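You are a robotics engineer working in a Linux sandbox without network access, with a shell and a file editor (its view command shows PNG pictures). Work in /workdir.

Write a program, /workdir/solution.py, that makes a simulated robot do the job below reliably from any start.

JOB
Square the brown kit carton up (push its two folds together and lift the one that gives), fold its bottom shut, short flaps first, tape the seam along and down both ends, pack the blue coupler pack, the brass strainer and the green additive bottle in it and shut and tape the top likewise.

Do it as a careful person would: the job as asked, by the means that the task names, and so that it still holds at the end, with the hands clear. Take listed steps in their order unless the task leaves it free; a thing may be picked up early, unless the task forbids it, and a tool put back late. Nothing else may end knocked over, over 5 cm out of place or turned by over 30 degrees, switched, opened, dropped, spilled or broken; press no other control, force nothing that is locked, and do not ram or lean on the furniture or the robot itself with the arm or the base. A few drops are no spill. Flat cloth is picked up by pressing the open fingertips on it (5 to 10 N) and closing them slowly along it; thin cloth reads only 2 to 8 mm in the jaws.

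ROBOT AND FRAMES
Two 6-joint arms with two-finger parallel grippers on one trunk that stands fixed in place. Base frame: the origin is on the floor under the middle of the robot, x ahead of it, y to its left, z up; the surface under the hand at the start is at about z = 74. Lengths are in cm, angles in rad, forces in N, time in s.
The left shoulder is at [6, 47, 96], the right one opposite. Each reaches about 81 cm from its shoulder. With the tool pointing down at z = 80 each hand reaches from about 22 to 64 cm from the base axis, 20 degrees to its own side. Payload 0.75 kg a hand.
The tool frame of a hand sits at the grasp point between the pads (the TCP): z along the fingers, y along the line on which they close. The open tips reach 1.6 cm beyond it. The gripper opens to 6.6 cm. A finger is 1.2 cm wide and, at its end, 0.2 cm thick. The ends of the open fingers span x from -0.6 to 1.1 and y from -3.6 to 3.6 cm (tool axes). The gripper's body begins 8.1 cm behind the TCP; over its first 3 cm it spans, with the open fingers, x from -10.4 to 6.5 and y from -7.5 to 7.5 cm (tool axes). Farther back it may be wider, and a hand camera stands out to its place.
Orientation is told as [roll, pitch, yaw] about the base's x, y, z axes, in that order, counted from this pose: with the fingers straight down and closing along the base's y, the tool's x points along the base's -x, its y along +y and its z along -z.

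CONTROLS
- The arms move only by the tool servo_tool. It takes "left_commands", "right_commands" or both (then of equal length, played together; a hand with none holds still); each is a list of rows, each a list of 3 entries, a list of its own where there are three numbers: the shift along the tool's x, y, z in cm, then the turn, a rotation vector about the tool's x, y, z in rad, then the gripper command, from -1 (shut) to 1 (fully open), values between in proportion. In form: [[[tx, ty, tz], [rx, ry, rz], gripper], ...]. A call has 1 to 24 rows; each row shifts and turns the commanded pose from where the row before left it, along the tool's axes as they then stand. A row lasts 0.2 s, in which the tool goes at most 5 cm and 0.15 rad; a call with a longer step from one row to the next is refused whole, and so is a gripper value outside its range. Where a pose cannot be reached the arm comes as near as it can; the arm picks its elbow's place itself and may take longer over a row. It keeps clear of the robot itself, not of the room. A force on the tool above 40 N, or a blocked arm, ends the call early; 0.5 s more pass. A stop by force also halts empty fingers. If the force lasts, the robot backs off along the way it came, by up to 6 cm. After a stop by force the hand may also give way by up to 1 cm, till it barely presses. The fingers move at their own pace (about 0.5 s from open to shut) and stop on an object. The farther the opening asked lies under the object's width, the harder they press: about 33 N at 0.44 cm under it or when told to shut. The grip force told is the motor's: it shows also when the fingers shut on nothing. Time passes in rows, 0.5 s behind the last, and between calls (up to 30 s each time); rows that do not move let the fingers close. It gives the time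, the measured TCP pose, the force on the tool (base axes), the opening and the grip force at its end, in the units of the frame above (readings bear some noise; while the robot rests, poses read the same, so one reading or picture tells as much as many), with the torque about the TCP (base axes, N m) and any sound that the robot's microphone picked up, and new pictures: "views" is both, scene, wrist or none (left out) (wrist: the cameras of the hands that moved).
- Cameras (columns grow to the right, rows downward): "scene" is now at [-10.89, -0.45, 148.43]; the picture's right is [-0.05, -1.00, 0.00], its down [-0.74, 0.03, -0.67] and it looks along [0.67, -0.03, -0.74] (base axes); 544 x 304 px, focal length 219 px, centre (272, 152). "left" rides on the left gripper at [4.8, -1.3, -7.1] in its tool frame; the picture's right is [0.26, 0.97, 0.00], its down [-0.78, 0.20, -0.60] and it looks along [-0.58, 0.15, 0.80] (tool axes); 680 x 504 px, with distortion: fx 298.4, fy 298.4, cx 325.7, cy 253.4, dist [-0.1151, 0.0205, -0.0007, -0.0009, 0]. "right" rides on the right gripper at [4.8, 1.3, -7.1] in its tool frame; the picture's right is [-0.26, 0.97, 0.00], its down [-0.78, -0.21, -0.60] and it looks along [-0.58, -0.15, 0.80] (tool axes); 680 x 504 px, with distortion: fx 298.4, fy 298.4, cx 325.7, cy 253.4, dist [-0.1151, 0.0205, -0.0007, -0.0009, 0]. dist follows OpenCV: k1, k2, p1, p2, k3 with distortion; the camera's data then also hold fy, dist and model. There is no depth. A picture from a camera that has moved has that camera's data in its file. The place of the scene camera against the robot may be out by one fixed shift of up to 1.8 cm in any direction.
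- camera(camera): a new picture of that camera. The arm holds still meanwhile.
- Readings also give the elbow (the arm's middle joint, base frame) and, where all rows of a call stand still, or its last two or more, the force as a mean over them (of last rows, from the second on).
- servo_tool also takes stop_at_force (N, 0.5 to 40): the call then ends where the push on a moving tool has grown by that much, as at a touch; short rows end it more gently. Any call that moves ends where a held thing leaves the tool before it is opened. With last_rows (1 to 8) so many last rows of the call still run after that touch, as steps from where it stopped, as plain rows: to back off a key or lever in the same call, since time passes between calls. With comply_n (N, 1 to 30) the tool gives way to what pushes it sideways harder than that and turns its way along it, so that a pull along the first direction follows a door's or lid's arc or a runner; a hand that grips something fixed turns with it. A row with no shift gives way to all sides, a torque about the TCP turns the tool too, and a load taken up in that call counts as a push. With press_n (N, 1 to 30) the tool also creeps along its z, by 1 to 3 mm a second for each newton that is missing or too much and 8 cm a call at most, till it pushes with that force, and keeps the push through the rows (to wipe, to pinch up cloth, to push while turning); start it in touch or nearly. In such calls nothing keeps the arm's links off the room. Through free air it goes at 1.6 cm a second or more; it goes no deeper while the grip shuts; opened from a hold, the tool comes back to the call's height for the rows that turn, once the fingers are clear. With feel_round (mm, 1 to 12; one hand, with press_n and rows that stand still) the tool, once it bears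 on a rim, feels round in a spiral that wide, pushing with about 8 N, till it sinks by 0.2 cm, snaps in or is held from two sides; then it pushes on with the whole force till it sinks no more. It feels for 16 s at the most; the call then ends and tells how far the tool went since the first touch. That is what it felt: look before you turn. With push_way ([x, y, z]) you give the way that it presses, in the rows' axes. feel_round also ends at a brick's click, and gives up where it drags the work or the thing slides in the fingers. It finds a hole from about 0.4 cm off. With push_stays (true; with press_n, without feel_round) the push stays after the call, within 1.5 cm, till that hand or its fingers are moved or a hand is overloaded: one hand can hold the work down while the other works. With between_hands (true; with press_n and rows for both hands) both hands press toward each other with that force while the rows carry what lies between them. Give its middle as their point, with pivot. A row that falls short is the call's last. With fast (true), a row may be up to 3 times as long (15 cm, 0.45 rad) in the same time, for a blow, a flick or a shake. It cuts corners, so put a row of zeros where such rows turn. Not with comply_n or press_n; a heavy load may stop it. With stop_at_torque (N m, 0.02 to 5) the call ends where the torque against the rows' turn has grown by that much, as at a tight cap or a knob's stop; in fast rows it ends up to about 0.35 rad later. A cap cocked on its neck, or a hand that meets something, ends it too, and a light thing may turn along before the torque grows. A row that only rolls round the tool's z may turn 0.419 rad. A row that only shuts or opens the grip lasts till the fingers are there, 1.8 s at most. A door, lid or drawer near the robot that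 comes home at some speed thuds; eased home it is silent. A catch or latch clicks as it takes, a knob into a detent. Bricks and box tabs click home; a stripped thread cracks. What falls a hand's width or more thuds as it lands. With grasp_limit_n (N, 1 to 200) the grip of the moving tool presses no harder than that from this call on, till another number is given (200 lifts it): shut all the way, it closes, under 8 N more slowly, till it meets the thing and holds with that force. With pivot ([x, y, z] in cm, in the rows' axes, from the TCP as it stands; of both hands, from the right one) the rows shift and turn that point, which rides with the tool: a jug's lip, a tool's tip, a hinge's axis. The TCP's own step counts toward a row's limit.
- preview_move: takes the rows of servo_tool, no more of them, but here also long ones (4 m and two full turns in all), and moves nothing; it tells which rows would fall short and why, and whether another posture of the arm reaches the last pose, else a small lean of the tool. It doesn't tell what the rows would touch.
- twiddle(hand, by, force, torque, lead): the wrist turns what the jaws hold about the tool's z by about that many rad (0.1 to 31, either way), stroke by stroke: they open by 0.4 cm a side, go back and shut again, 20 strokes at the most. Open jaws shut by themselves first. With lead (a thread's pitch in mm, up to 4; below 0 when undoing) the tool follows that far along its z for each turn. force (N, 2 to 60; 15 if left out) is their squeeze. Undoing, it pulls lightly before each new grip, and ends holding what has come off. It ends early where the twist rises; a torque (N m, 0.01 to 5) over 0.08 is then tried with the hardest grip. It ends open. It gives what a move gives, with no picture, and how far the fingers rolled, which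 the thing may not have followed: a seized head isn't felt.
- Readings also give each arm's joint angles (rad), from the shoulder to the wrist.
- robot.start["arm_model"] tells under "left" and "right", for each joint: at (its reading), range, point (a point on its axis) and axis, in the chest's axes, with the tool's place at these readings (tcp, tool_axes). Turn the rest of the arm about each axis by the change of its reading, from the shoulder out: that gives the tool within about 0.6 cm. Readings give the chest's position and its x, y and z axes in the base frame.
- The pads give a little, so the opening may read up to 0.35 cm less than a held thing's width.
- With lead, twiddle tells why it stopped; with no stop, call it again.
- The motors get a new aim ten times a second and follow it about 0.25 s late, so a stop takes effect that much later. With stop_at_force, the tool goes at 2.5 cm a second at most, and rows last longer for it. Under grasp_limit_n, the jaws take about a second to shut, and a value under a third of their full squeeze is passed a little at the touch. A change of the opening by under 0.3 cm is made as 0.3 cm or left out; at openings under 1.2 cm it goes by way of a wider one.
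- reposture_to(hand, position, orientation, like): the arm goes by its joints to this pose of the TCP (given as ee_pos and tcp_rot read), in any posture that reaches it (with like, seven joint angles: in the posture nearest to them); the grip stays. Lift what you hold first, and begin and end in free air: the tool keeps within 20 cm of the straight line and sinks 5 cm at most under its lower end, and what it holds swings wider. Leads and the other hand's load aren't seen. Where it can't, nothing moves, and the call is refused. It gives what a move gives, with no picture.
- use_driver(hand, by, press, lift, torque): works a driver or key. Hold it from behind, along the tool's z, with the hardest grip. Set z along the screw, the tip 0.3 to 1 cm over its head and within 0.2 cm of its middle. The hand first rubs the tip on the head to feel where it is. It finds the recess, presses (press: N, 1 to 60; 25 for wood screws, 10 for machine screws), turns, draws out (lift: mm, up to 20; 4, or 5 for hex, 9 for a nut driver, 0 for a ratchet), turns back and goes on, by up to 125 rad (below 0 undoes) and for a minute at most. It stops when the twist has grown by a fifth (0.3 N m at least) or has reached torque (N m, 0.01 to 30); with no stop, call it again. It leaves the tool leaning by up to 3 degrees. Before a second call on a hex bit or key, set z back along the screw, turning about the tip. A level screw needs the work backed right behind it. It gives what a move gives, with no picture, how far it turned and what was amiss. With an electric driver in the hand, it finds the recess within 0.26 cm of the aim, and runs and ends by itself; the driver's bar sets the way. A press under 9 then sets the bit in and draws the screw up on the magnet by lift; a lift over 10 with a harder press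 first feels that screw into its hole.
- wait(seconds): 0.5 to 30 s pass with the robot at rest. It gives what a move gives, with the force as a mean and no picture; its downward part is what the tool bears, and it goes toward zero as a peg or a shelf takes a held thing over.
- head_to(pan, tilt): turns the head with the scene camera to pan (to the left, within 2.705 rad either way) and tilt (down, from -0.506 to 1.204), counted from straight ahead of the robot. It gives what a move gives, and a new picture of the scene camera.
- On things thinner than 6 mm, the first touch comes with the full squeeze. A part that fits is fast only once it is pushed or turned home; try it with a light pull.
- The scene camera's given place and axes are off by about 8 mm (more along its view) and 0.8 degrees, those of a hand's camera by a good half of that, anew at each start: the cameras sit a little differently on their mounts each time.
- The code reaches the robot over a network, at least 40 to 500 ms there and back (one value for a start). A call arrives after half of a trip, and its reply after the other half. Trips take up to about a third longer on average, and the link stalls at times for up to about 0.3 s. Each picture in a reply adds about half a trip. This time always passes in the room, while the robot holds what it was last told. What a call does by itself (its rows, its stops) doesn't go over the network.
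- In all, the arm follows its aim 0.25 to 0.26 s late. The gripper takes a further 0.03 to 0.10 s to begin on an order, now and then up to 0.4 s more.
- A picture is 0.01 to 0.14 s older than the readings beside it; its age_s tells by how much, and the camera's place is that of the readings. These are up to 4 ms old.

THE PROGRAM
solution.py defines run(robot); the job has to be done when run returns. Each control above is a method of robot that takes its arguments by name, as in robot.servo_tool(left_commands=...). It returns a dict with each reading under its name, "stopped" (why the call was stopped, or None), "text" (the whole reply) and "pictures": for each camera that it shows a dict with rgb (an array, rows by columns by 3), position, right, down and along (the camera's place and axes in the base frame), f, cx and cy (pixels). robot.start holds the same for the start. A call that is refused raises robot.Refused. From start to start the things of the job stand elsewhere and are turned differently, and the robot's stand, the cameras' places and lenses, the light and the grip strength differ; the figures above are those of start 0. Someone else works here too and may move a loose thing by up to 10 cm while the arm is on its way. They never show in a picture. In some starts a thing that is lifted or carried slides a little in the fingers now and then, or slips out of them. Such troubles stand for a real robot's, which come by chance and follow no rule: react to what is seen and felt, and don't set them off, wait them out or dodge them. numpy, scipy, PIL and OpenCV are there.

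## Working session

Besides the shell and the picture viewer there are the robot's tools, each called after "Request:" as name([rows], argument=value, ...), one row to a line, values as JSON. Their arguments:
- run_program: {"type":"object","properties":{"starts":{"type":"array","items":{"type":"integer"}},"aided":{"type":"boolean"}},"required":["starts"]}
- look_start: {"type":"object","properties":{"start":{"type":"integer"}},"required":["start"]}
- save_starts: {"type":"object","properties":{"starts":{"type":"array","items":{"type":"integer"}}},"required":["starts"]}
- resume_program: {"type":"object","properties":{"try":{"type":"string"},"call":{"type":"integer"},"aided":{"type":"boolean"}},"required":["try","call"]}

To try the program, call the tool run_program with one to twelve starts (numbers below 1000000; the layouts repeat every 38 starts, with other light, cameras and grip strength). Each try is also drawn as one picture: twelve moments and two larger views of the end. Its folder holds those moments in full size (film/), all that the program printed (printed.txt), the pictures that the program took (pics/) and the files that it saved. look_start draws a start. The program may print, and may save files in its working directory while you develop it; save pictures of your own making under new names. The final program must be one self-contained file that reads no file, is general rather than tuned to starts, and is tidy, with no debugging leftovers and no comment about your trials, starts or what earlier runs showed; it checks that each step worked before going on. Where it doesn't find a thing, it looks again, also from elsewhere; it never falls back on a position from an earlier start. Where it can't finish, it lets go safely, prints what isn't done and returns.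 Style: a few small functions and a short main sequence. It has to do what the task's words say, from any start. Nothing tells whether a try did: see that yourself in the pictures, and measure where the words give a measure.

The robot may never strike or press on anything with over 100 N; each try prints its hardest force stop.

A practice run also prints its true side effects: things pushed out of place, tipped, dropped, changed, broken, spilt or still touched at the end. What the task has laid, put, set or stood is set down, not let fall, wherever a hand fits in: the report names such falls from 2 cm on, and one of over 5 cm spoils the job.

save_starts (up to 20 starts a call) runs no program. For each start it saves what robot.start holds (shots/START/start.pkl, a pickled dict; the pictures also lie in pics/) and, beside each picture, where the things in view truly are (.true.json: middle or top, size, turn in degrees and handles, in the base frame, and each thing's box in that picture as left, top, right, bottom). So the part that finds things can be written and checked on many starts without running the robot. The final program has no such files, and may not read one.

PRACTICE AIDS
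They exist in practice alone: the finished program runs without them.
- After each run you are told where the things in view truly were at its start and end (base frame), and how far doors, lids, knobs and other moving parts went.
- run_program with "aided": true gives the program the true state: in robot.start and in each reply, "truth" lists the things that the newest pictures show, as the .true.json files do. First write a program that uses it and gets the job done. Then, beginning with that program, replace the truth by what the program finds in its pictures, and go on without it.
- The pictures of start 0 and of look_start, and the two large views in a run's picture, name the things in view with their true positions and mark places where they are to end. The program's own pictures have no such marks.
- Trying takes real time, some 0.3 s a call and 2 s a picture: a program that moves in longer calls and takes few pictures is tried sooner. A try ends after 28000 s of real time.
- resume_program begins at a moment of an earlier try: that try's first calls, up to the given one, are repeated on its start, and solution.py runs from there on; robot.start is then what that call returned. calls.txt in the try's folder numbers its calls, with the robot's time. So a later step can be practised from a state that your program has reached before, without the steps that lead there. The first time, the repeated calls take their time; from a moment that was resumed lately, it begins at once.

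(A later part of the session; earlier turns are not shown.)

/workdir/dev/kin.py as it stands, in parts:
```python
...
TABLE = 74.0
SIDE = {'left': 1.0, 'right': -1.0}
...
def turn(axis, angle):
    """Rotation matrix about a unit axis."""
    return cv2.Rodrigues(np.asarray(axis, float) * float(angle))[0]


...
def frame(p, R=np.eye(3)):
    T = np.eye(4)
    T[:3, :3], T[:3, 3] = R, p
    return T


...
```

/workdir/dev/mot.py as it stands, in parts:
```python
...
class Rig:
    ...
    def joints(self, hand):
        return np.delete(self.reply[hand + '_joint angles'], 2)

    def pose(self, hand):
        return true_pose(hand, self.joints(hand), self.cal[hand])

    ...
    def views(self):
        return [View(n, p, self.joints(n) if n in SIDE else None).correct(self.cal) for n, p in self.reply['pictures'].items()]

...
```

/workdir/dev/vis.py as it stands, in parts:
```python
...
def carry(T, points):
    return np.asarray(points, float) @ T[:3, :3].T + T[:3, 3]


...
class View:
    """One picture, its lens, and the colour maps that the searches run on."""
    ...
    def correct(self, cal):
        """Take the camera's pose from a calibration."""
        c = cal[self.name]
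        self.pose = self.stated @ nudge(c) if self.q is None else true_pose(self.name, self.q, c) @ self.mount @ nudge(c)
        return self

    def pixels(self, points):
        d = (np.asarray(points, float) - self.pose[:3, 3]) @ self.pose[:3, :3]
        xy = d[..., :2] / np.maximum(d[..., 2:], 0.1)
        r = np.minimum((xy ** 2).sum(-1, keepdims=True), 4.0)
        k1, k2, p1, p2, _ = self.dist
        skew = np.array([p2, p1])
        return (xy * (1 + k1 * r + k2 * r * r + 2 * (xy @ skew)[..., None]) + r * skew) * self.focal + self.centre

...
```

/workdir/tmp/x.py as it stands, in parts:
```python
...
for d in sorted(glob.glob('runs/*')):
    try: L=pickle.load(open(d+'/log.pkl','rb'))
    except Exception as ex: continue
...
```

```bash
cd /workdir && for f in e8 e7 e10 e11 e14 e16; do echo "#### $f"; cat dev/$f.py; done; echo '#### 022'; sed -n '/^def main/,/^class Spy/p' runs/022_start19/solution.py | head -80
```

```text
#### e8
def main(rig,spy):
    def FF():
        t=spy.truth['back wall']; a=np.array(t['axis']); yaw=np.arctan2(a[1],a[0])+np.pi/2
        R=turn(Z,yaw); p=np.array(t['pivot'])-26*R[:,0]; return frame([p[0]+.5,p[1],TABLE],R)
    def P(p,lean,s):
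        a=np.radians(lean); return F@tool(p,[s*np.sin(a),0,-np.cos(a)],-X)@frame(-TIP)
    rig.grip.update(left=-1,right=-1)
    at=lambda h:carry(inv(F)@rig.pose(h),TIP)
    sq=lambda f,l,r:{'left':f*F[:3,0]-l*Z,'right':-f*F[:3,0]-r*Z}
    for ll,rl,up,f in [(36,36,.7,22),(36,36,.5,22),(36,36,.9,22),(36,36,.7,14),(36,28,.75,22),(30,32,.7,28),(42,42,.65,22)]:
        F=FF()
        rig.move(speed=10,left=[P([-11.7,0,2],ll,1),P([-11.7,0,1],ll,1)],right=[P([27.2,0,3],rl,-1),P([27.2,0,1],rl,-1)])
        rig.move(speed=2,left=P([-11.7,0,-.2],ll,1),right=P([27.2,0,-.2],rl,-1),rest=1); lz,rz=at('left')[2],at('right')[2]+up
        rig.move(speed=2,right=P([27.2,0,rz],rl,-1)); rig.trim('right',within=.1)
        u=at('left')[0]+.2
        rig.move(speed=2,right=P([u+36.8,0,rz],rl,-1)); z0=lz,rz,at('left')[2],at('right')[2]
        rig.move(speed=.2,left=P([u,0,lz+.15],ll,1),right=P([u+36.8,0,rz],rl,-1),push=sq(f,3,0))
        o=[]
        for dz in (.5,1.1):
            rig.move(speed=1,left=P([u,0,lz+.15],ll,1),right=P([u+36.8,0,rz+dz],rl,-1),rest=1); o.append((round(180-spy.truth['back wall']['now'],1),spy.truth['back wall']['pivot'][2]))
        print(spy.n,ll,rl,up,f,np.array(z0),o,at('left'),at('right'),*np.round([F[:3,:3].T@rig.reply[h+'_wrist_force'] for h in SIDE]))
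        if at('right')[0]-at('left')[0]<35: return
        rig.move(speed=1.5,left=P([u+1,0,lz+.2],ll,1),right=P([u+38.3,0,rz],rl,-1),push=sq(0,0,0))
        rig.move(speed=4,left=P([u,0,1],ll,1),right=P([u+39.5,0,1],rl,-1),rest=4)
#### e7
def main(rig,spy):
    def FF():
        t=spy.truth['brown kit carton']; return frame([t['centre'][0]+.5,t['centre'][1],TABLE],turn(Z,np.radians(t['yaw'])))
    spy.camera(camera='scene'); F=FF()
    def P(p,lean,s):
        a=np.radians(lean); return F@tool(p,[s*np.sin(a),0,-np.cos(a)],-X)@frame(-TIP)
    sh=lambda th:np.interp(th,[50,110],[0,8])
    def R(th,s=0,o=0,d=None):
        a=np.radians(th); lam=np.interp(th,[10,40,90,130],[36,61,45,25])
        e=np.array([np.cos(a),0,np.sin(a)]); n=np.array([np.sin(a),0,-np.cos(a)])
        return P([11+(sh(th) if d is None else d),0,.3]+(15-s)*e+o*n,lam,-1)
    def Lf(th):
        z=np.interp(th,[45,70,105],[.5,1.5,4.2]); a=np.radians(th); return P([sh(th)-11.5+(z-.3)/np.tan(a),0,z],np.interp(th,[60,105],[38,63]),1)
    ths=(45,60,75,90)
    rig.move(left=[Lf(t) for t in ths],right=[R(t,.2) for t in ths],speed=5,rest=1,push={'left':0*Z,'right':-1*F[:3,0]}); spy.state(90)
    ths=(100,110)
    rig.move(left=[Lf(t) for t in ths],right=[R(t,.2) for t in ths],speed=5,rest=1,views='scene'); spy.state(110)
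    rig.move(left=[P([-16,0,8],63,1),P([-24,0,16],45,1)]); spy.state('left off')
    rig.move(right=[R(t,.1) for t in (120,130,140)],speed=5,rest=3,views='scene',push={'right':0*Z}); spy.state(140)
    for th in (125,110,100):
        rig.move(right=R(th,-.2,d=8),speed=3,rest=1); spy.state(th)
    rig.move(right=[R(t,-.6,d=8) for t in (90,80,70)],speed=4,rest=1); spy.state(70)
    rig.move(right=[R(60,-4,2,d=8)],speed=4,rest=8,views='scene'); spy.state('rel')
    rig.reply=spy.wait(seconds=20); spy.camera(camera='scene'); spy.state('wait')
#### e10
def clasp(T,h,gap,y,z):
    s=-SIDE[h]; return T@tips([s*(11.36+gap),y,z],[-s,0,0],-Z)
def main(rig,spy):
    T0=spy.box()
    rig.grip.update(left=1,right=1)
    y0=np.arctan2(T0[1,0],T0[0,0])
    def at(t,z): return frame(np.r_[T0[:2,3],TABLE+z],turn(Z,y0)@turn(X,-np.pi/2*(1+t)))
    way=[at(0,z) for z in (15,18,21,24)]+[at(t,17.5) for t in (.25,.5,.75)]+[at(1,15),at(1,13.3)]
    rig.move(**{h:rig.posture(h,[frame(6*Z)@clasp(T0,h,5,-1.3,0)]+[clasp(T,h,0,-1.3,0) for T in [T0]+way]) for h in SIDE})
    rig.move(speed=8,**{h:[clasp(T0,h,3,-1.3,0),clasp(T0,h,0,-1.3,0)] for h in SIDE})
    sq=lambda T,f:{h:SIDE[h]*f*T[:3,0] for h in SIDE}
    rig.move(speed=.3,push=sq(T0,9),**{h:clasp(T0,h,-.1,-1.3,0) for h in SIDE})
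    for T in way:
        rig.move(speed=10,push=sq(T,9),**{h:clasp(T,h,-.1,-1.3,0) for h in SIDE}); spy.state('flip')
        if T[2,3]>88 and spy.box()[2,3]<83: print(rig.reply['text'][-500:]); return
#### e11
def clasp(T,h,gap,y,z,p=0):
    s=-SIDE[h]; return T@tips([s*(11.36+gap),y,z],[-s,0,np.tan(np.radians(p))],-Z)
def main(rig,spy):
    at=lambda z,yaw,x=40.86,y=-7.92:frame([x,y,TABLE+z],turn(Z,np.radians(yaw))@turn(X,-np.pi))
    sq=lambda T,f:{h:SIDE[h]*f*T[:3,0] for h in SIDE}
    for T in [at(13.2,-60)]:
        rig.move(speed=8,push=sq(T,9),rest=1,**{h:clasp(T,h,-.1,-1.3,0) for h in SIDE}); spy.state()
    rig.move(speed=4,push=sq(T,0),views='scene',**{h:clasp(T,h,1.5,-1.3,0,15) for h in SIDE}); spy.state('rel'); T=spy.box()
    U=frame([T[0,3],T[1,3],TABLE+13.15+5.2],turn(Z,np.arctan2(T[1,0],T[0,0])))
    def fl(h,a,r):
        s=-SIDE[h]; lean=np.radians(np.interp(a,[0,90,145],[50,35,22])); a=np.radians(a)
        e=np.array([-s*np.sin(a),0,np.cos(a)]); n=np.array([s*np.cos(a),0,np.sin(a)])
        return U@tips(s*11.18*X+r*e+.6*n,[-s*np.sin(lean),0,-np.cos(lean)],Z)
    rig.grip.update(left=-.3,right=-.3)
    rig.move(**{h:[fl(h,-25,4),fl(h,-10,5)] for h in SIDE})
    rig.move(speed=6,views='scene',rest=1,**{h:[fl(h,a,4.5) for a in (15,40,65,90)] for h in SIDE}); spy.state(90)
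    rig.move(speed=6,views='scene',rest=1,**{h:[fl(h,a,4.5) for a in (65,40,20)] for h in SIDE}); spy.state('rel')
    rig.move(speed=6,views='both',rest=1,**{h:[fl(h,a,r) for a,r in ((40,4.5),(65,4.5),(90,4.2),(115,3.7),(140,3.2))] for h in SIDE}); spy.state(140)
    rig.move(speed=6,views='both',rest=1,**{h:[fl(h,a,4.) for a in (115,90,65,40)] for h in SIDE}); spy.state('rel')
#### e14
def stand(spy):
    T=spy.box(); return frame([T[0,3],T[1,3],TABLE],turn(Z,wrap(np.arctan2(T[1,0],T[0,0])+.8,np.pi)-.8))
def main(rig,spy):
    U=stand(spy); rim=18.35
    def P(U,h,x,z,lean):
        s=-SIDE[h]; return U@tips([s*x,0,rim+z],[-s*np.tan(np.radians(lean)),0,-1],-Y)
    rig.move(**{h:frame(7*Z)@rig.target(h)@frame(-2*Z) for h in SIDE})
    rig.grip.update(left=1,right=1)
    W=frame([37.5,-6,TABLE],turn(Z,np.radians(-25)))
    rig.move(**{h:rig.posture(h,[P(U,h,10,7,10),P(U,h,11,-2,0),P(W,h,11,-2,0)]) for h in SIDE})
    rig.move(speed=6,rest=1,push={h:-3*Z for h in SIDE},**{h:[P(U,h,10.3,0,3),P(U,h,11,-1.9,0)] for h in SIDE}); spy.state('down')
    rig.jaws(left=.9,right=.9); spy.state('pinch'); print([rig.reply[h+'_grasp_force'] for h in SIDE])
    rig.move(speed=8,rest=1,push={h:0*Z for h in SIDE},**{h:[P(blend(U,W,t),h,11,-.4,0) for t in (0,.25,.5,.75,1)]+[P(W,h,11,-1.9,0)] for h in SIDE}); spy.state('yaw')
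    rig.jaws(left=6.6,right=6.6)
    rig.move(speed=8,rest=1,views='both',**{h:eased(h,P(W,h,10,2,0),60) for h in SIDE}); spy.state('up')
    U=stand(spy); print(U[:2]); U=U if np.abs(U-W)[:2,:2].max()<.2 else W
    def fl(h,a,up=0):
        s=SIDE[h]; a=np.radians(a); r=5.9 if s>0 else 4.5
        e=np.array([0,-s*np.sin(a),np.cos(a)]); n=np.array([0,s*np.cos(a),np.sin(a)])
        return U@tips(s*7.68*Y+r*e+.3*n+(rim+.35+up)*Z+([-1.5,-1.7,0] if s>0 else [1,-.3,0]),[.45,-.78,-1] if s>0 else [.2,.9,-1],-Z)
    rig.grip.update(left=1,right=0)
    rig.move(**{h:eased(h,P(W,h,10,10,0)) for h in SIDE})
    rig.move(**{h:rig.posture(h,[fl(h,-15,5),fl(h,90)]) for h in SIDE})
    rig.move(speed=8,**{h:[fl(h,-15),fl(h,-3)] for h in SIDE})
    for a in ((10,20),(35,50),(70,80),(90,)):
        if not rig.move(speed=4,rest=1,views='scene',**{h:[fl(h,b) for b in a] for h in SIDE}): return
        spy.state(a)
    rig.move(right=fl('right',90,8),rest=2,views='scene'); spy.state('held')
#### e16
def stand(spy):
    T=spy.box(); return frame([T[0,3],T[1,3],TABLE],turn(Z,wrap(np.arctan2(T[1,0],T[0,0])+.8,np.pi)-.8))
t=np.radians(40); H=tool([-4.6,-1.65,-.9],[np.sin(t),0,-np.cos(t)],-Y)
def main(rig,spy):
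    U=stand(spy); rim=18.35; top=18.9
    def fl(h,a,up=0):
        s=SIDE[h]; l=np.radians(np.interp(a,[0,90],[55,36 if s>0 else 54])); a=np.radians(a); r=5.9 if s>0 else 5.3
        e=np.array([0,-s*np.sin(a),np.cos(a)]); n=np.array([0,s*np.cos(a),np.sin(a)])
        return U@tips(s*7.68*Y+r*e+.5*n+(rim+.35+up)*Z-3.5*X,[0,-s*np.tan(l),-1],-Z)
    def ps(a,f): a=np.radians(a); return {h:-f*U[:3,:3]@[0,SIDE[h]*np.cos(a),np.sin(a)] for h in SIDE}
    rig.move(**{h:eased(h,frame(8*Z)@rig.target(h)) for h in SIDE})
    rig.move(**{h:rig.posture(h,[fl(h,-15,5),fl(h,90)]) for h in SIDE})
    rig.move(speed=8,**{h:[fl(h,-15),fl(h,-3)] for h in SIDE})
    for a in ((10,20,35),(50,70,80,90)):
        if not rig.move(speed=4,push=ps(a[-1],4),**{h:[fl(h,b) for b in a] for h in SIDE}): return
    T=fl('left',90); p=carry(U,[-.2,1.78,rim+.5])
    sw=lambda az,roll:frame(p,turn(Z,az)@turn(U[:3,1],roll))@frame(-p)@T
    rig.move(speed=4,rest=1,left=[sw(0,.15),sw(.55,.15),sw(.55,0)]); spy.state('swing')
    rig.move(left=sw(.55,0),push={'left':-13*Z})
    rig.move(right=fl('right',90,8),push={'right':0*Z}); spy.state('held')
    G=frame([42.1,-50.1,76.9],turn(Z,np.radians(5)))
    rig.move(right=rig.posture('right',[frame(22*Z)@G@H,G@H]))
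    rig.move(right=G@H,speed=8,rest=1)
    rig.jaws(right=0)
    rig.load['right']=[(carry(inv(H),[3.3,0,0]),4.2*Z)]; rig.point['right']=carry(inv(H),[14.15,-5.05,0])
    rig.move(right=frame([3,0,20])@G@H,speed=8); U=stand(spy)
    def gun(s,z,tilt):
        a=np.radians(tilt); return U@tool([s,0,top+z],-Y,[np.cos(a),0,np.sin(a)])@frame([-14.15,5.05,0])@H
    rig.move(right=postures('right',gun(17,3,0))[0],speed=12)
    rig.move(right=gun(14.5,-5.5,-3),speed=6,rest=1)
    rig.move(right=gun(12.2,-5,-3),speed=3,rest=2,views='scene',push={'right':-3.5*U[:3,0]}); spy.state('press')
    for z in (-3.5,-2,-.3): rig.move(right=gun(12.2,z,-3),speed=3,rest=1)
    rig.move(right=[gun(12.1,.9,0),gun(11.2,1.3,2),gun(9.5,1.2,5)],speed=3,rest=1,push={'right':-2*U[:3,0]}); spy.state('over')
    for s in (7,4): rig.move(right=gun(s,1.,8),speed=3,rest=1,views='scene',push={'right':-2*U[:3,0]-2*Z})
    spy.state('along'); spy.camera(camera='left')
#### 022
def main(rig,spy):
    def FF():
        t=spy.truth['brown kit carton']; return frame([t['centre'][0]+.5,t['centre'][1],TABLE],turn(Z,np.radians(t['yaw'])))
    spy.camera(camera='scene'); F=FF()
    def P(p,lean,s):
        a=np.radians(lean); return F@tool(p,[s*np.sin(a),0,-np.cos(a)],-X)@frame(-TIP)
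    def R(th):
        a=np.radians(th); lam=np.interp(th,[10,50],[36,70]); s=np.interp(th,[25,60],[0,2.]); o=np.interp(th,[10,40],[-.1,.4])
        e=np.array([np.cos(a),0,np.sin(a)]); n=np.array([np.sin(a),0,-np.cos(a)])
        return P([11,0,.3]+(15-s)*e+o*n,lam,-1)
    def Lf(th):
        z=np.interp(th,[60,90],[.45,2.5]); return P([np.interp(th,[10,60],[-10.7,-11.4])+min(0,z/np.tan(np.radians(th))),0,z],np.interp(th,[60,90],[38,56]),1)
    sq=lambda f:{'left':f*F[:3,0],'right':-f*F[:3,0]}
    last=7
    for th,f in ((14,20),(25,12),(40,6),(60,3),(90,1)):
        ths=np.linspace(last,th,5)[1:]; last=th
        rig.move(left=[Lf(t) for t in ths],right=[R(t) for t in ths],speed=4,rest=1,push=sq(f),views='scene'); spy.state(th)
    rig.move(right=[R(t) for t in (80,70,60,50)],speed=4,rest=3,push=sq(0)); spy.state('back50')
    rig.move(right=[R(t) for t in (60,75,90,105)],left=[Lf(t) for t in (90,90,90,105)],speed=5,rest=3,views='scene'); spy.state(105)
    rig.move(right=[R(t) for t in (90,75,60,50)],speed=4,rest=3); spy.state('back50')
    rig.reply=spy.wait(seconds=10); spy.camera(camera='scene'); spy.state('wait')
RESUME=b'gASVswUAAAAAAABLNn2UKIwDY2FslH2UKIwFc2NlbmWUjBZudW1weS5fY29yZS5tdWx0aWFycmF5lIwMX3JlY29uc3RydWN0lJOUjAVudW1weZSMB25kYXJyYXmUk5RLAIWUQwFilIeUUpQoSwFLBoWUaAeMBWR0eXBllJOUjAJmOJSJiIeUUpQoSwOMATyUTk5OSv////9K/////0sAdJRiiUMwfOR7C/7n2T9N9m9nXavgP5y0MjPXN+Y/T1MiDn2Djb9+67G6jcdzP2RQRTCqgYS/lHSUYowEbGVmdJRoBmgJSwCFlGgLh5RSlChLAUsNhZRoE4lDaIOu5AqdteI/rIwgJwCo2z/fsQo3MZqnv6gLWZA1z3I/LkzbvkvRdb8la/1pyvBvv4TUjRNdnaG/mKFvJsl/db9WAR4B5SdkP5NfvZgScbc/DU1JgCHAhL/3tdOrmwWivxX/XTKvMUS/lHSUYowFcmlnaHSUaAZoCUsAhZRoC4eUUpQoSwFLDYWUaBOJQ2h54+DXUQiyv1yuh9fXG78/iXR8S1fV0r8z2nMhlENnv89BCIKz21m/b6EGZQooUT+0Cd2oG1Rxv1NelCEeIny/gQQ+i6KAez9FWOepn7CTPx1WbaMwkqO/cqnl+cPspD+/lJYCfm9AP5R0lGJ1jANhaW2UfZQoaBhoBmgJSwCFlGgLh5RSlChLAUsESwSGlGgTiUOA5/WHXZu/77+ZBb7u5ZO+P7N7vE+vGqO/pmjgbRlDQ0CevTW1uju+P4mPebPycek/i1dqkYII47/aeSk/+kwhQPdTvG8EL6W/BY0XC08G479bJm6zTbLpv3siJDyQhFNAAAAAAAAAAAAAAAAAAAAAAAAAAAAAAAAAAAAAAAAA8D+UdJRiaB9oBmgJSwCFlGgLh5RSlChLAUsESwSGlGgTiUOAy+lp/+DK779U5c2SCmO6v56TcZTHkai/7ipUzQq+Q0BVperdoTm8v5hW/MGspug/tHl8bMAY5D/oPc06RHA3wDmiOh+hbpy/L5aakrsi5D/DY4KO2drov/P2nupa2FNAAAAAAAAAAAAAAAAAAAAAAAAAAAAAAAAAAAAAAAAA8D+UdJRidYwEZ29hbJR9lChoGGgGaAlLAIWUaAuHlFKUKEsBSwaFlGgQjAJmOJSJiIeUUpQoSwNoFE5OTkr/////Sv////9LAHSUYolDMBwU2JfYzuM/ucl26JDh5T/N3Ns+dP38P7mEWhI3ivA/7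SfgbRiz4j8f45A3Jk7Vv5R0lGJoH2gGaAlLAIWUaAuHlFKUKEsBSwaFlGg8iUMwH100sQBO0D/K/6Fs5/DgP7lPuJy1fgBAx6PGCEIk8T/xlMqjZYjnP8afWmQ6rOa/lHSUYnWMBGxlYWSUfZQoaBhoBmgJSwCFlGgLh5RSlChLAUsGhZRoE4lDMPp0arx0k2g/nMQgsHJokb8730+Nl26Cv/p+arx0k2i/ukkMAiuHdj/8n/HSTWJwP5R0lGJoH2gGaAlLAIWUaAuHlFKUKEsBSwaFlGg8iUMw+mpqvHSTaD+cxCCwcmiRvzvfT42XboI/+n5qvHSTaL+6SQwCK4d2P/yp8dJNYnA/lHSUYnWMBGdyaXCUfZQoaBhK/////2gfSv////91jARwdXNolH2UKIwEbGVmdJRoBmgJSwCFlGgLh5RSlChLAUsDhZRoEIwCZjiUiYiHlFKUKEsDaBROTk5K/////0r/////SwB0lGKJQxjn/qxkVzPyvAAAAAAAADbAAAAAAAAACMCUdJRijAVyaWdodJRoBmgJSwCFlGgLh5RSlChLAUsDhZRoX4lDGOf+rGRXM/I8AAAAAAAANkAAAAAAAAAAAJR0lGJ1jAVwbGFjZZRoBmgJSwCFlGgLh5RSlChLAUsDhZRoE4lDGFiZW1GsQURA/C7SKCPEHcCeRuWt1BL5v5R0lGJ1hpQu'
import pickle
np.set_printoptions(suppress=True,linewidth=200,precision=2)
class Spy:
```

```bash
cd /workdir && for f in e19 e20 e21 e22 e23; do echo "#### $f"; cat dev/$f.py; done
```

```text
#### e19
def stand(spy):
    T=spy.box(); return frame([T[0,3],T[1,3],TABLE],turn(Z,wrap(np.arctan2(T[1,0],T[0,0])+.8,np.pi)-.8))
t=np.radians(40); H0=tool([-4.6,-1.65,-.9],[np.sin(t),0,-np.cos(t)],-Y)
def inhand(rig,spy):
    t=spy.truth['red tape gun']; c,h=carry(H0@inv(rig.pose('right')),np.array([t['centre'],t['handles'][0]])+[.5,0,0])
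    print('inhand',c,h); return inv(frame(c,turn(Y,np.arctan2(h[2]-c[2],c[0]-h[0]))))@H0
def main(rig,spy):
    spy.camera(camera='scene'); spy.state()
    G=frame([42.1,-50.1,76.9],turn(Z,np.radians(5)))
    rig.move(right=rig.posture('right',[frame(22*Z)@G@H0,G@H0]),views='wrist')
    rig.move(right=G@H0,speed=8,rest=1)
    rig.jaws(right=0,views='wrist'); H=H0
    rig.load['right']=[(carry(inv(H),[3.3,0,0]),4.2*Z)]; rig.point['right']=carry(inv(H),[14.15,-5.05,0])
    rig.move(right=frame([3,0,20])@G@H,speed=8,views='both'); U=stand(spy); top=18.9
    if rig.reply['right_grip_width']<1.5: return
    def gun(s,z,tilt):
        a=np.radians(tilt); return U@tool([s,0,top+z],-Y,[np.cos(a),0,np.sin(a)])@frame([-14.15,5.05,0])@H
    rig.move(right=postures('right',gun(17,3,0))[0],speed=12,views='wrist',rest=1); H=rig.H=inhand(rig,spy)
    def st(tag):
        r=rig.reply; print(spy.n,tag,carry(inv(U)@rig.pose('right')@inv(H),[14.15,-5.05,0])-top*Z,np.round(U[:3,:3].T@r['right_wrist_force']),U[:3,:3].T@r['right_wrist_torque'],r['right_grip_width'],r.get('heard'),(inv(U)@stand(spy))[:2,3])
    rig.move(right=gun(14.5,-5.5,-3),speed=6,rest=1,views='wrist'); st('near')
    for f in (3,4.5,6):
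        rig.move(right=gun(12.5,-5,-3),speed=3,rest=4,push={'right':-f*U[:3,0]}); st(f)
        rig.move(right=gun(12.5,-2.5,-3),speed=3,rest=1,views='both'); st('up')
        if rig.reply.get('heard'): break
        if f<6: rig.move(right=gun(13.5,-5,-3),speed=3,rest=1,push={'right':0*Z}); st('back')
    rig.move(right=gun(12.5,-.3,-3),speed=3,rest=1); st('up')
    rig.move(right=[gun(12.3,.9,0),gun(11.4,1.4,2),gun(9.5,1.2,5)],speed=3,rest=1,push={'right':-2*U[:3,0]}); st('over')
    for s,f in ((8,3),(6,7),(4,12)): rig.move(right=gun(s,1.,8),speed=3,rest=1,views='scene',push={'right':-2*U[:3,0]-f*Z}); st(s)
    spy.camera(camera='left')
#### e20
def main(rig,spy):
    U=stand(spy); top=18.9; H=rig.H
    def gun(s,z,tilt,y=0):
        a=np.radians(tilt); return U@tool([s,y,top+z],-Y,[np.cos(a),0,np.sin(a)])@frame([-14.15,5.05,0])@H
    def st(tag):
        r=rig.reply; print(spy.n,tag,carry(inv(U)@rig.pose('right')@inv(H),[14.15,-5.05,0])-top*Z,np.round(U[:3,:3].T@r['right_wrist_force']),U[:3,:3].T@r['right_wrist_torque'],r['right_grip_width'],(inv(U)@stand(spy))[:2,3])
    rig.move(right=gun(4,1.,8),push={'right':-7*Z})
    T=rig.target('left'); P=lambda z:U@tips([-1,6.5,top+z],[0,-np.tan(np.radians(37)),-1],-Z)
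    rig.move(left=[frame(2*Z)@T,P(2)],push={'left':0*Z},speed=6)
    rig.move(left=P(0),speed=4)
    rig.move(left=P(0),push={'left':-18*Z},views='scene',rest=1); spy.state('left aside')
    for s,t in ((-2,15),(-7,30),(-10.5,45)):
        if not rig.move(right=gun(s,1.1,t),speed=4,rest=1,views='scene'): return
        st(s)
    for a,t in ((45,52),(90,56)):
        n=np.array([-np.sin(np.radians(a)),0,np.cos(np.radians(a))])
        if not rig.move(right=gun(-11.2+1.35*n[0],-.3+1.35*n[2],t),speed=3,rest=1,views='scene',push={'right':-6*U[:3,:3]@n}): return
        st(a)
    for z in (-2.5,-5):
        if not rig.move(right=gun(-12.5,z,56),speed=3,rest=1,views='scene'): return
        st(z)
    for t in (48,42,36,30,24):
        a=np.radians(t); out=max(0,-np.sin(a)+2.55*np.cos(a)-1.2)
        if not rig.move(right=gun(-12.5-out,-5,t),speed=3,rest=1,views='scene'): return
        st(t)
    rig.move(right=gun(-17,-4,30),speed=3,rest=1,views='scene',push={'right':0*Z}); st('off')
    rig.move(right=gun(-17,-4,30,-8),speed=5,rest=1,views='scene'); st('off')
#### e21
def main(rig,spy):
    U=stand(spy); top=18.9; H=rig.H
    def gun(s,z,tilt,y=0):
        a=np.radians(tilt); return U@tool([s,y,top+z],-Y,[np.cos(a),0,np.sin(a)])@frame([-14.15,5.05,0])@H
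    def st(tag):
        r=rig.reply; print(spy.n,tag,carry(inv(U)@rig.pose('right')@inv(H),[14.15,-5.05,0])-top*Z,np.round(U[:3,:3].T@r['right_wrist_force']),U[:3,:3].T@r['right_wrist_torque'],r['right_grip_width'],(inv(U)@stand(spy))[:2,3])
    rig.move(right=[gun(-11.5,1.2,48),gun(-12.7,.5,52)],speed=3,push={'right':0*Z})
    rig.move(right=gun(-12.9,-1.6,56),speed=3,rest=1,views='scene'); st('corner')
    rig.move(right=gun(-12.5,-1.6,56),speed=1,rest=2,views='scene',push={'right':5*U[:3,0]}); st('press')
    for z in (-3,-5):
        if not rig.move(right=gun(-12.5,z,56),speed=3,rest=1,views='scene'): return
        st(z)
    for t in (48,42,36,30,24):
        a=np.radians(t); out=max(0,-np.sin(a)+2.55*np.cos(a)-1.2)
        if not rig.move(right=gun(-12.5-out,-5,t),speed=3,rest=1,views='scene'): return
        st(t)
        if 'snap' in rig.reply.get('heard',''): break
    rig.move(right=gun(-17,-4,t),speed=3,rest=1,views='scene',push={'right':0*Z}); st('off')
    rig.move(right=gun(-17,-2,30,-14),speed=8,rest=1,views='scene'); st('off')
#### e22
def main(rig,spy):
    U=stand(spy); top=18.9; H=frame(.5*Z)@H0
    G=frame([42.1,-50.1,76.9],turn(Z,np.radians(5)))
    rig.move(left=frame(6*Z)@rig.target('left'),right=frame([4,-22,8])@rig.target('right'),push={'left':0*Z})
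    rig.move(right=rig.posture('right',[frame(16*Z)@G@H,G@H]),speed=12)
    rig.move(right=G@H,speed=6,rest=1); rig.load['right']=[]; rig.point['right']=TIP
    rig.jaws(right=6.6); rig.move(right=frame(15*Z)@G@H,left=frame([0,10,5])@rig.target('left'),views='both'); spy.state('gun back'); U=stand(spy)
    def clasp(T,h,gap): s=SIDE[h]; return T@tips([0,s*(7.86+gap),-1.6],[0,-s,0],[-1,0,1])
    W=frame([38,-3,TABLE],turn(Z,-.37))
    at=lambda t,z:blend(U,W,t)@frame(z*Z,turn(Y,np.pi*t))
    T0=at(0,13.15); way=[at(0,15),at(.1,17.5)]+[at(t,19) for t in (.25,.4)]+[at(.55,16),at(.7,14.5),at(.85,12.5),at(1,8),at(1,5.9)]
    rig.move(left=postures('left',frame(6*Z)@clasp(T0,'left',5))[1],right=postures('right',frame(6*Z)@clasp(T0,'right',5))[0])
    rig.move(speed=8,**{h:[clasp(T0,h,3),clasp(T0,h,0)] for h in SIDE})
    sq=lambda f:{h:-SIDE[h]*f*U[:3,1] for h in SIDE}
    rig.move(speed=.3,push=sq(10),**{h:clasp(T0,h,-.1) for h in SIDE})
    for w in way:
        if not rig.move(speed=6,views='scene',**{h:[clasp(T,h,-.1) for T in [w]] for h in SIDE}): return
        B=inv(w)@spy.box(); print(spy.n,B[:3,3],B[:3,2],[(rig.goal[h]-rig.joints(h))[5].round(3) for h in SIDE],[rig.reply[h+'_wrist_force'] for h in SIDE])
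    rig.move(speed=4,push=sq(0),views='both',**{h:clasp(way[-1],h,2.5) for h in SIDE}); spy.state('rel')
#### e23
def main(rig,spy):
    U=stand(spy); rim=11.3
    rig.move(**{h:frame(22*Z)@rig.target(h)@frame(-4*Z) for h in SIDE})
    eye=np.array([32,8,112.])
    rig.move(left=rig.posture('left',[tool(eye,-Y,X)@inv(tool([4.8,-1.3,-7.1],[-.2,.05,1],Y))]),right=rig.posture('right',[tool([32,-22,101],-Z,Y)]),views='wrist',rest=2)
    rig.move(right=rig.posture('right',[tool([32,-22,101],-Z,-X)]),left=rig.goal['left'],views='wrist',rest=2)
    rig.move(right=rig.posture('right',[tool([32,-8,112],Y,-X)]),left=rig.goal['left'],views='wrist',rest=2)
    def fl(h,a,r=5.,up=0):
        s=SIDE[h]; l=np.radians(np.interp(a,[0,100],[12,62])); a=np.radians(a)
        e=np.array([0,s*np.sin(a),np.cos(a)]); n=np.array([0,-s*np.cos(a),np.sin(a)])
        return U@tips(s*7.68*Y+r*e+.6*n+(rim+up)*Z,[0,-s*np.tan(l),-1],[0,s,-1])
    rig.move(**{h:rig.posture(h,[frame(4*SIDE[h]*U[:3,1])@fl(h,45,up=10),fl(h,90)]) for h in SIDE})
    def f0(h,y,z): s=SIDE[h]; return U@tips([0,s*y,rim+z],[0,-s*np.tan(np.radians(33)),-1],[0,s,-1])
    rig.move(speed=8,**{h:[f0(h,5.8,9),f0(h,5.8,6),f0(h,8.5,5)] for h in SIDE}); spy.state('in')
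    for a in (80,100):
        rig.move(speed=6,rest=1,views='scene',**{h:[fl(h,b) for b in (50,65,a)] for h in SIDE}); spy.state(a)
        rig.move(speed=6,rest=1,views='scene',**{h:[fl(h,50),f0(h,7,6)] for h in SIDE}); spy.state('rel')
    rig.move(views='both',**{h:f0(h,14,14) for h in SIDE}); spy.state('rel')
```

```bash
cd /workdir && cat > dev/off.py <<'EOF'
# offline helpers
import os; os.environ["OPENBLAS_NUM_THREADS"]="1"
import pickle,json,sys,time,glob
for _f in open('/workdir/dev/BASE').read().split(): exec(open(f'/workdir/dev/{_f}.py').read())
np.set_printoptions(suppress=True,linewidth=200,precision=2)
def rundir(run):
    n,_,s=str(run).partition('.'); return sorted(glob.glob(f'/workdir/runs/{int(n):03d}_start{s or "*"}'))[0]
def load(run): return pickle.load(open(rundir(run)+'/log.pkl','rb'))
def qq(r,h): return np.delete(np.array(r[h+'_joint angles']),2)
def allviews(L,only=None):
    out=[]; last=None
    cal=[e['rig']['cal'] for e in L if e.get('rig')][-1]
    for i,e in enumerate(L):
        r=e['r']
        if 'left_joint angles' in r: last=r
        if only is not None and e.get('n',i) not in only: continue
        for n,p in r.get('pictures',{}).items():
            v=View(n,p,qq(last,n) if n in SIDE else None).correct(cal); v.i=i; v.n=e.get('n',i); v.truth={t['name'].replace('brown kit carton ',''):t for t in r.get('truth',[])}; v.reply=last; v.rig=e.get('rig'); out.append(v)
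    return out
def dots(im,P,col,r=1):
    for p in P:
        if np.isfinite(p).all() and abs(p).max()<3000: cv2.circle(im,(int(round(p[0]*16)),int(round(p[1]*16))),r*16,col,-1,cv2.LINE_AA,4)
def wire(im,v,frames,halves,col=(0,255,255)):
    for T,h in zip(frames,halves):
        for a,s,t in itertools.product(range(3),(-1,1),(-1,1)):
            p=np.roll([0,s,t],a)*h+np.linspace(-h[a],h[a],8)[:,None]*np.eye(3)[a]
            w=carry(T,p)
            if ((w-v.pose[:3,3])@v.pose[:3,2]>2).all(): cv2.polylines(im,[(v.pixels(w)*16).astype(np.int32)],False,col,1,cv2.LINE_AA,4)
def sheet(ims,cols,sc=1,out='/workdir/tmp/a.png'):
    H=max(i.shape[0] for i in ims);W=max(i.shape[1] for i in ims)
    ims=[np.pad(i,((0,H-i.shape[0]),(0,W-i.shape[1]),(0,0))) for i in ims]
    while len(ims)%cols: ims.append(ims[0]*0)
    cv2.imwrite(out,cv2.resize(np.vstack([np.hstack(ims[i:i+cols]) for i in range(0,len(ims),cols)]),None,fx=sc,fy=sc,interpolation=cv2.INTER_AREA))
def bgr(v): return v.rgb[:,:,::-1].copy()
grav=own_weight
EOF
cat > tmp/t.py <<'EOF'
exec(open('/workdir/dev/off.py').read())
ims=[]
for s in (7,3,30,18):
    L=load('52.%d'%s); V=[v for v in allviews(L) if v.n>9]
    print([(v.n,v.name) for v in V])
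    ims+=[bgr(v) for v in V[-5:]]
sheet(ims,5,.55)
EOF
python3 tmp/t.py
```

```text
[(10, 'scene'), (12, 'right'), (18, 'left'), (19, 'left'), (20, 'left')]
[(10, 'scene'), (12, 'right'), (14, 'left'), (15, 'left'), (16, 'left')]
[(10, 'scene'), (12, 'right'), (14, 'left'), (15, 'left'), (16, 'left')]
[(10, 'scene'), (12, 'right'), (14, 'left'), (15, 'left'), (16, 'left')]
```

View /workdir/tmp/a.png

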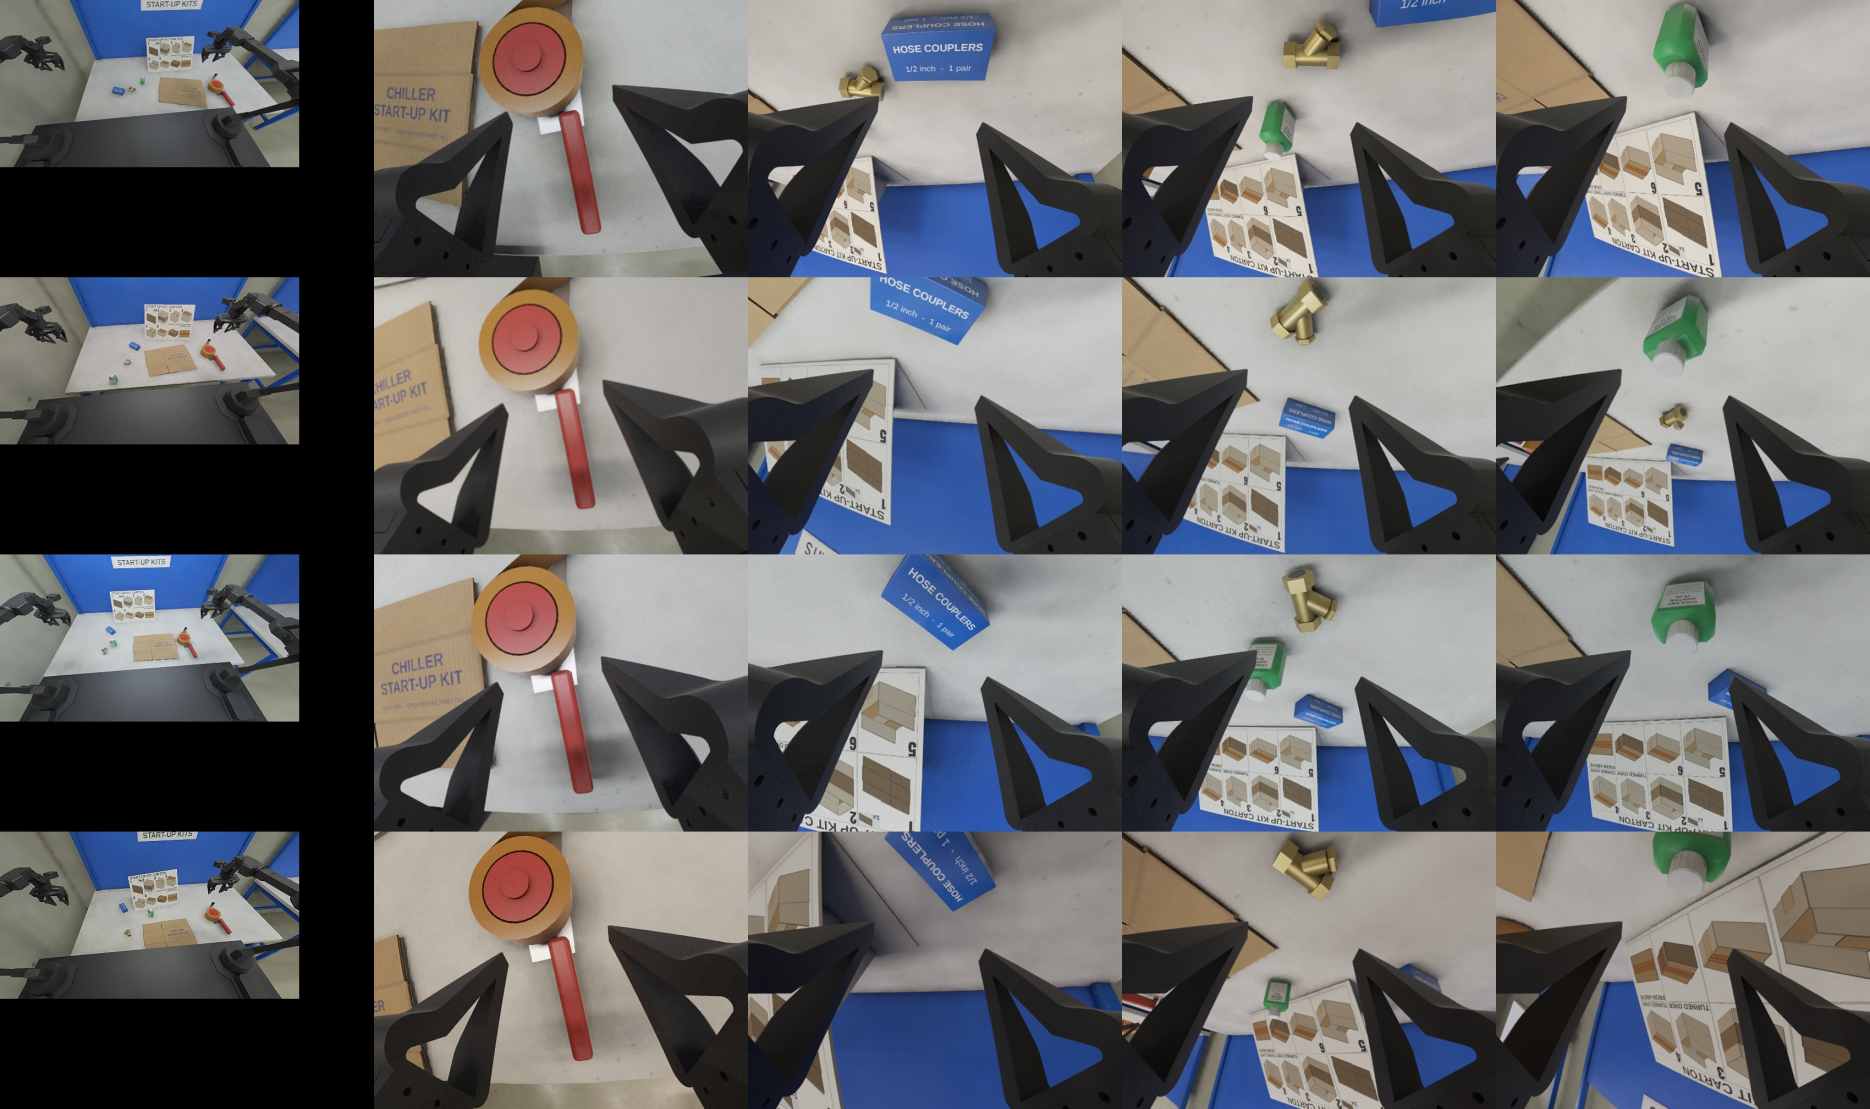

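View /workdir/start0/pics/000_scene.png

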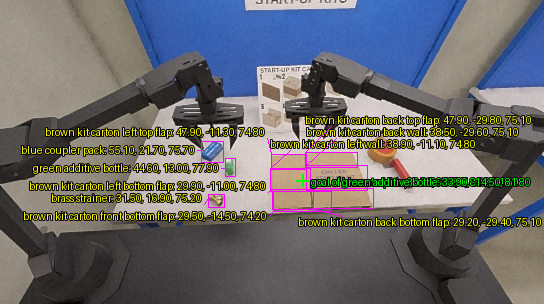

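```bash
cd /workdir && cat > tmp/t.py <<'EOF'
exec(open('/workdir/dev/off.py').read())
ims=[]
for s in (7,3,30,18):
    L=load('52.%d'%s); V=[v for v in allviews(L) if v.n>9][-3:]
    for v,n,z in zip(V,('blue coupler pack','brass strainer','green additive bottle'),(3.4,1.2,5.0)):
        t=v.truth.get(n) or L[10]['r']['truth'][0]; 
        if s==7: print(t)
        F=frame([*t['centre'][:2],TABLE+z],turn(Z,np.radians(t['yaw'])))
        g=np.dstack(np.meshgrid(np.linspace(-6,6,481),np.linspace(6,-6,481))+[np.zeros((481,481))]) if False else np.dstack([*np.meshgrid(np.linspace(-6,6,481),np.linspace(6,-6,481)),np.zeros((481,481))])
        px=v.pixels(carry(F,g)).astype(np.float32); im=cv2.remap(bgr(v),px[...,0],px[...,1],cv2.INTER_CUBIC)
        for k in range(0,481,40): im[k,::4]=(0,255,255) if k!=240 else (0,0,255); im[::4,k]=(0,255,255) if k!=240 else (0,0,255)
        ims.append(im)
sheet([ims[i] for i in (1,4,7,10,0,6,2,8)],4,1)
EOF
python3 tmp/t.py
```

```text
{'name': 'blue coupler pack', 'centre': [43.7, 16.7, 75.7], 'size': [9.0, 4.8, 3.4], 'yaw': 71.0, 'tilt': 0, 'foot_top_z': [74.0, 77.4]}
{'name': 'brass strainer', 'centre': [44.4, 6.1, 75.2], 'size': [5.2, 4.7, 2.4], 'yaw': 60.0, 'tilt': 0, 'foot_top_z': [74.0, 76.4]}
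{'name': 'green additive bottle', 'centre': [51.5, -3.3, 77.9], 'size': [5.0, 3.2, 7.8], 'yaw': -9.0, 'tilt': 0, 'foot_top_z': [74.0, 81.8]}
```

View /workdir/tmp/a.png

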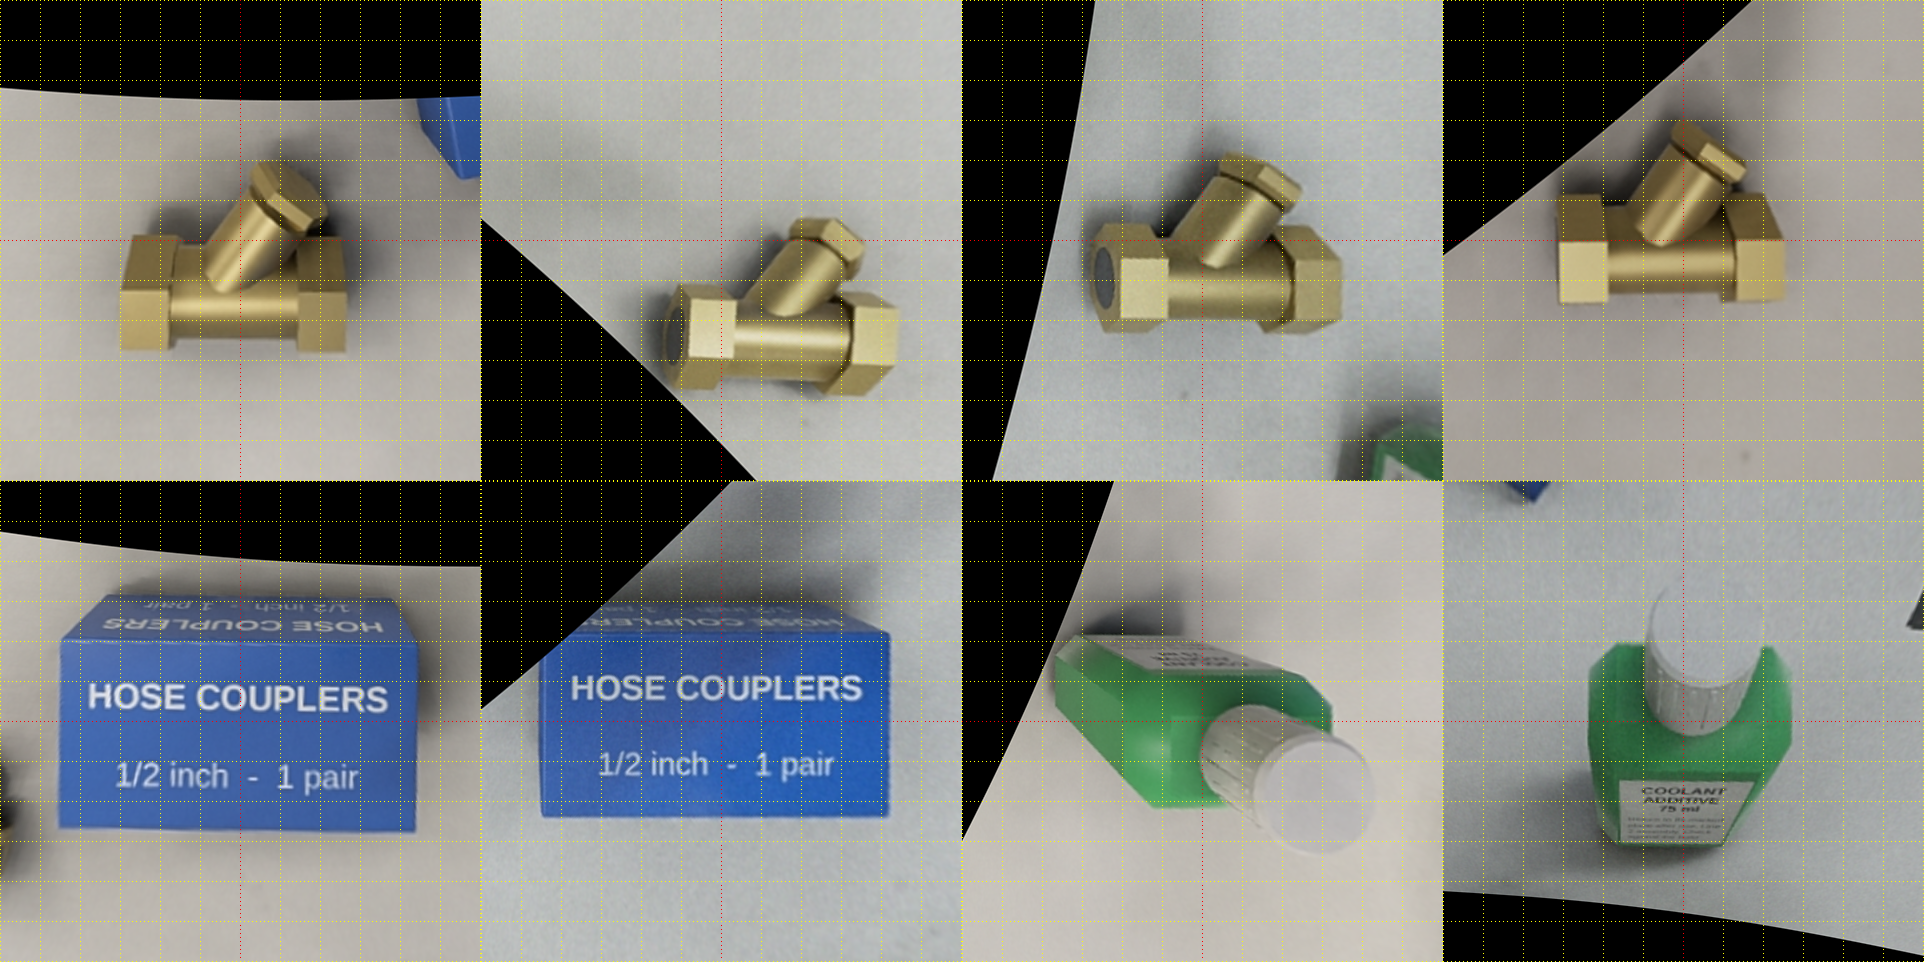

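```bash
cd /workdir && cat > tmp/t.py <<'EOF'
exec(open('/workdir/dev/off.py').read())
# colour statistics of the things in all saved starts
import colorsys
out={}
for s in range(38):
    st=pickle.load(open(f'/workdir/shots/{s}/start.pkl','rb'))
    for n,p in st['pictures'].items():
        v=View(n,p,qq(st,n) if n in SIDE else None)
        f=glob.glob(f'/workdir/shots/{s}/pics/*{n}.true.json')[0]; T=json.load(open(f)); T=T['things'] if isinstance(T,dict) else T
        hsv=cv2.cvtColor(v.colour.astype(np.float32),cv2.COLOR_RGB2HSV)
        for t in T:
            if t['name'] in('blue coupler pack','brass strainer','green additive bottle','red tape gun','brown kit carton back wall'):
                k=[k for k in t if 'box' in k][0]; l,tp,r,b=map(int,t[k]); h=hsv[max(tp,0):b,max(l,0):r].reshape(-1,3); h=h[(h[:,1]>.25)&(h[:,2]>.25)]
                if len(h)>60:
                    h[:,0]=(h[:,0]+60)%360-60
                    if 'gun' in t['name']:
                        for nm,m in(('red',h[:,0]<15),('roll',(h[:,0]>15)&(h[:,0]<60))):
                            if m.sum()>60: out.setdefault((nm,n=='scene'),[]).append(np.median(h[m],0))
                    else: out.setdefault((t['name'],n=='scene'),[]).append(np.median(h,0))
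for k,v in sorted(out.items()): print(k,len(v),np.percentile(v,[0,10,50,90,100],axis=0).T.round(2).tolist())
for s in (7,3,30,18):
    L=load('52.%d'%s); print(s,*[(np.array(c)*np.r_[1,1,1,[57.3]*(len(c)-3)]).round(1) for c in L[-1]['rig']['cal'].values()],sep='\n  ')
EOF
python3 tmp/t.py
```

```text
Traceback (most recent call last):
  File "/workdir/tmp/t.py", line 13, in <module>
    k=[k for k in t if 'box' in k][0]; l,tp,r,b=map(int,t[k]); h=hsv[max(tp,0):b,max(l,0):r].reshape(-1,3); h=h[(h[:,1]>.25)&(h[:,2]>.25)]
      ~~~~~~~~~~~~~~~~~~~~~~~~~~~~^^^
IndexError: list index out of range
```

```bash
cd /workdir && head -c 700 shots/0/pics/*scene.true.json; echo; ls shots/0/pics
```

```text
{"time_s": 0.0, "things": [{"name": "brown kit carton", "centre": [38.8, -14.6, 74.2], "size": [22.0, 11.1, 0.4], "yaw": -91.0, "tilt": 0, "foot_top_z": [74.0, 74.3]}, {"name": "blue coupler pack", "centre": [55.1, 21.7, 75.7], "size": [9.0, 4.8, 3.4], "yaw": 148.0, "tilt": 0, "foot_top_z": [74.0, 77.4], "box": [201, 141, 223, 162]}, {"name": "brown kit carton inside", "top": [33.9, -14.5, 81.8], "size": [20.8, 13.8], "yaw": -91.0}, {"name": "brass strainer", "centre": [31.5, 16.9, 75.2], "size": [5.2, 4.7, 2.4], "yaw": -129.0, "tilt": 0, "foot_top_z": [74.0, 76.4], "box": [208, 194, 224, 207]}, {"name": "green additive bottle", "centre": [44.6, 13.0, 77.9], "size": [5.0, 3.2, 7.8], "yaw": 0
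000_left.json
000_left.png
000_left.true.json
000_right.json
000_right.png
000_right.true.json
000_scene.json
000_scene.png
000_scene.true.json
```

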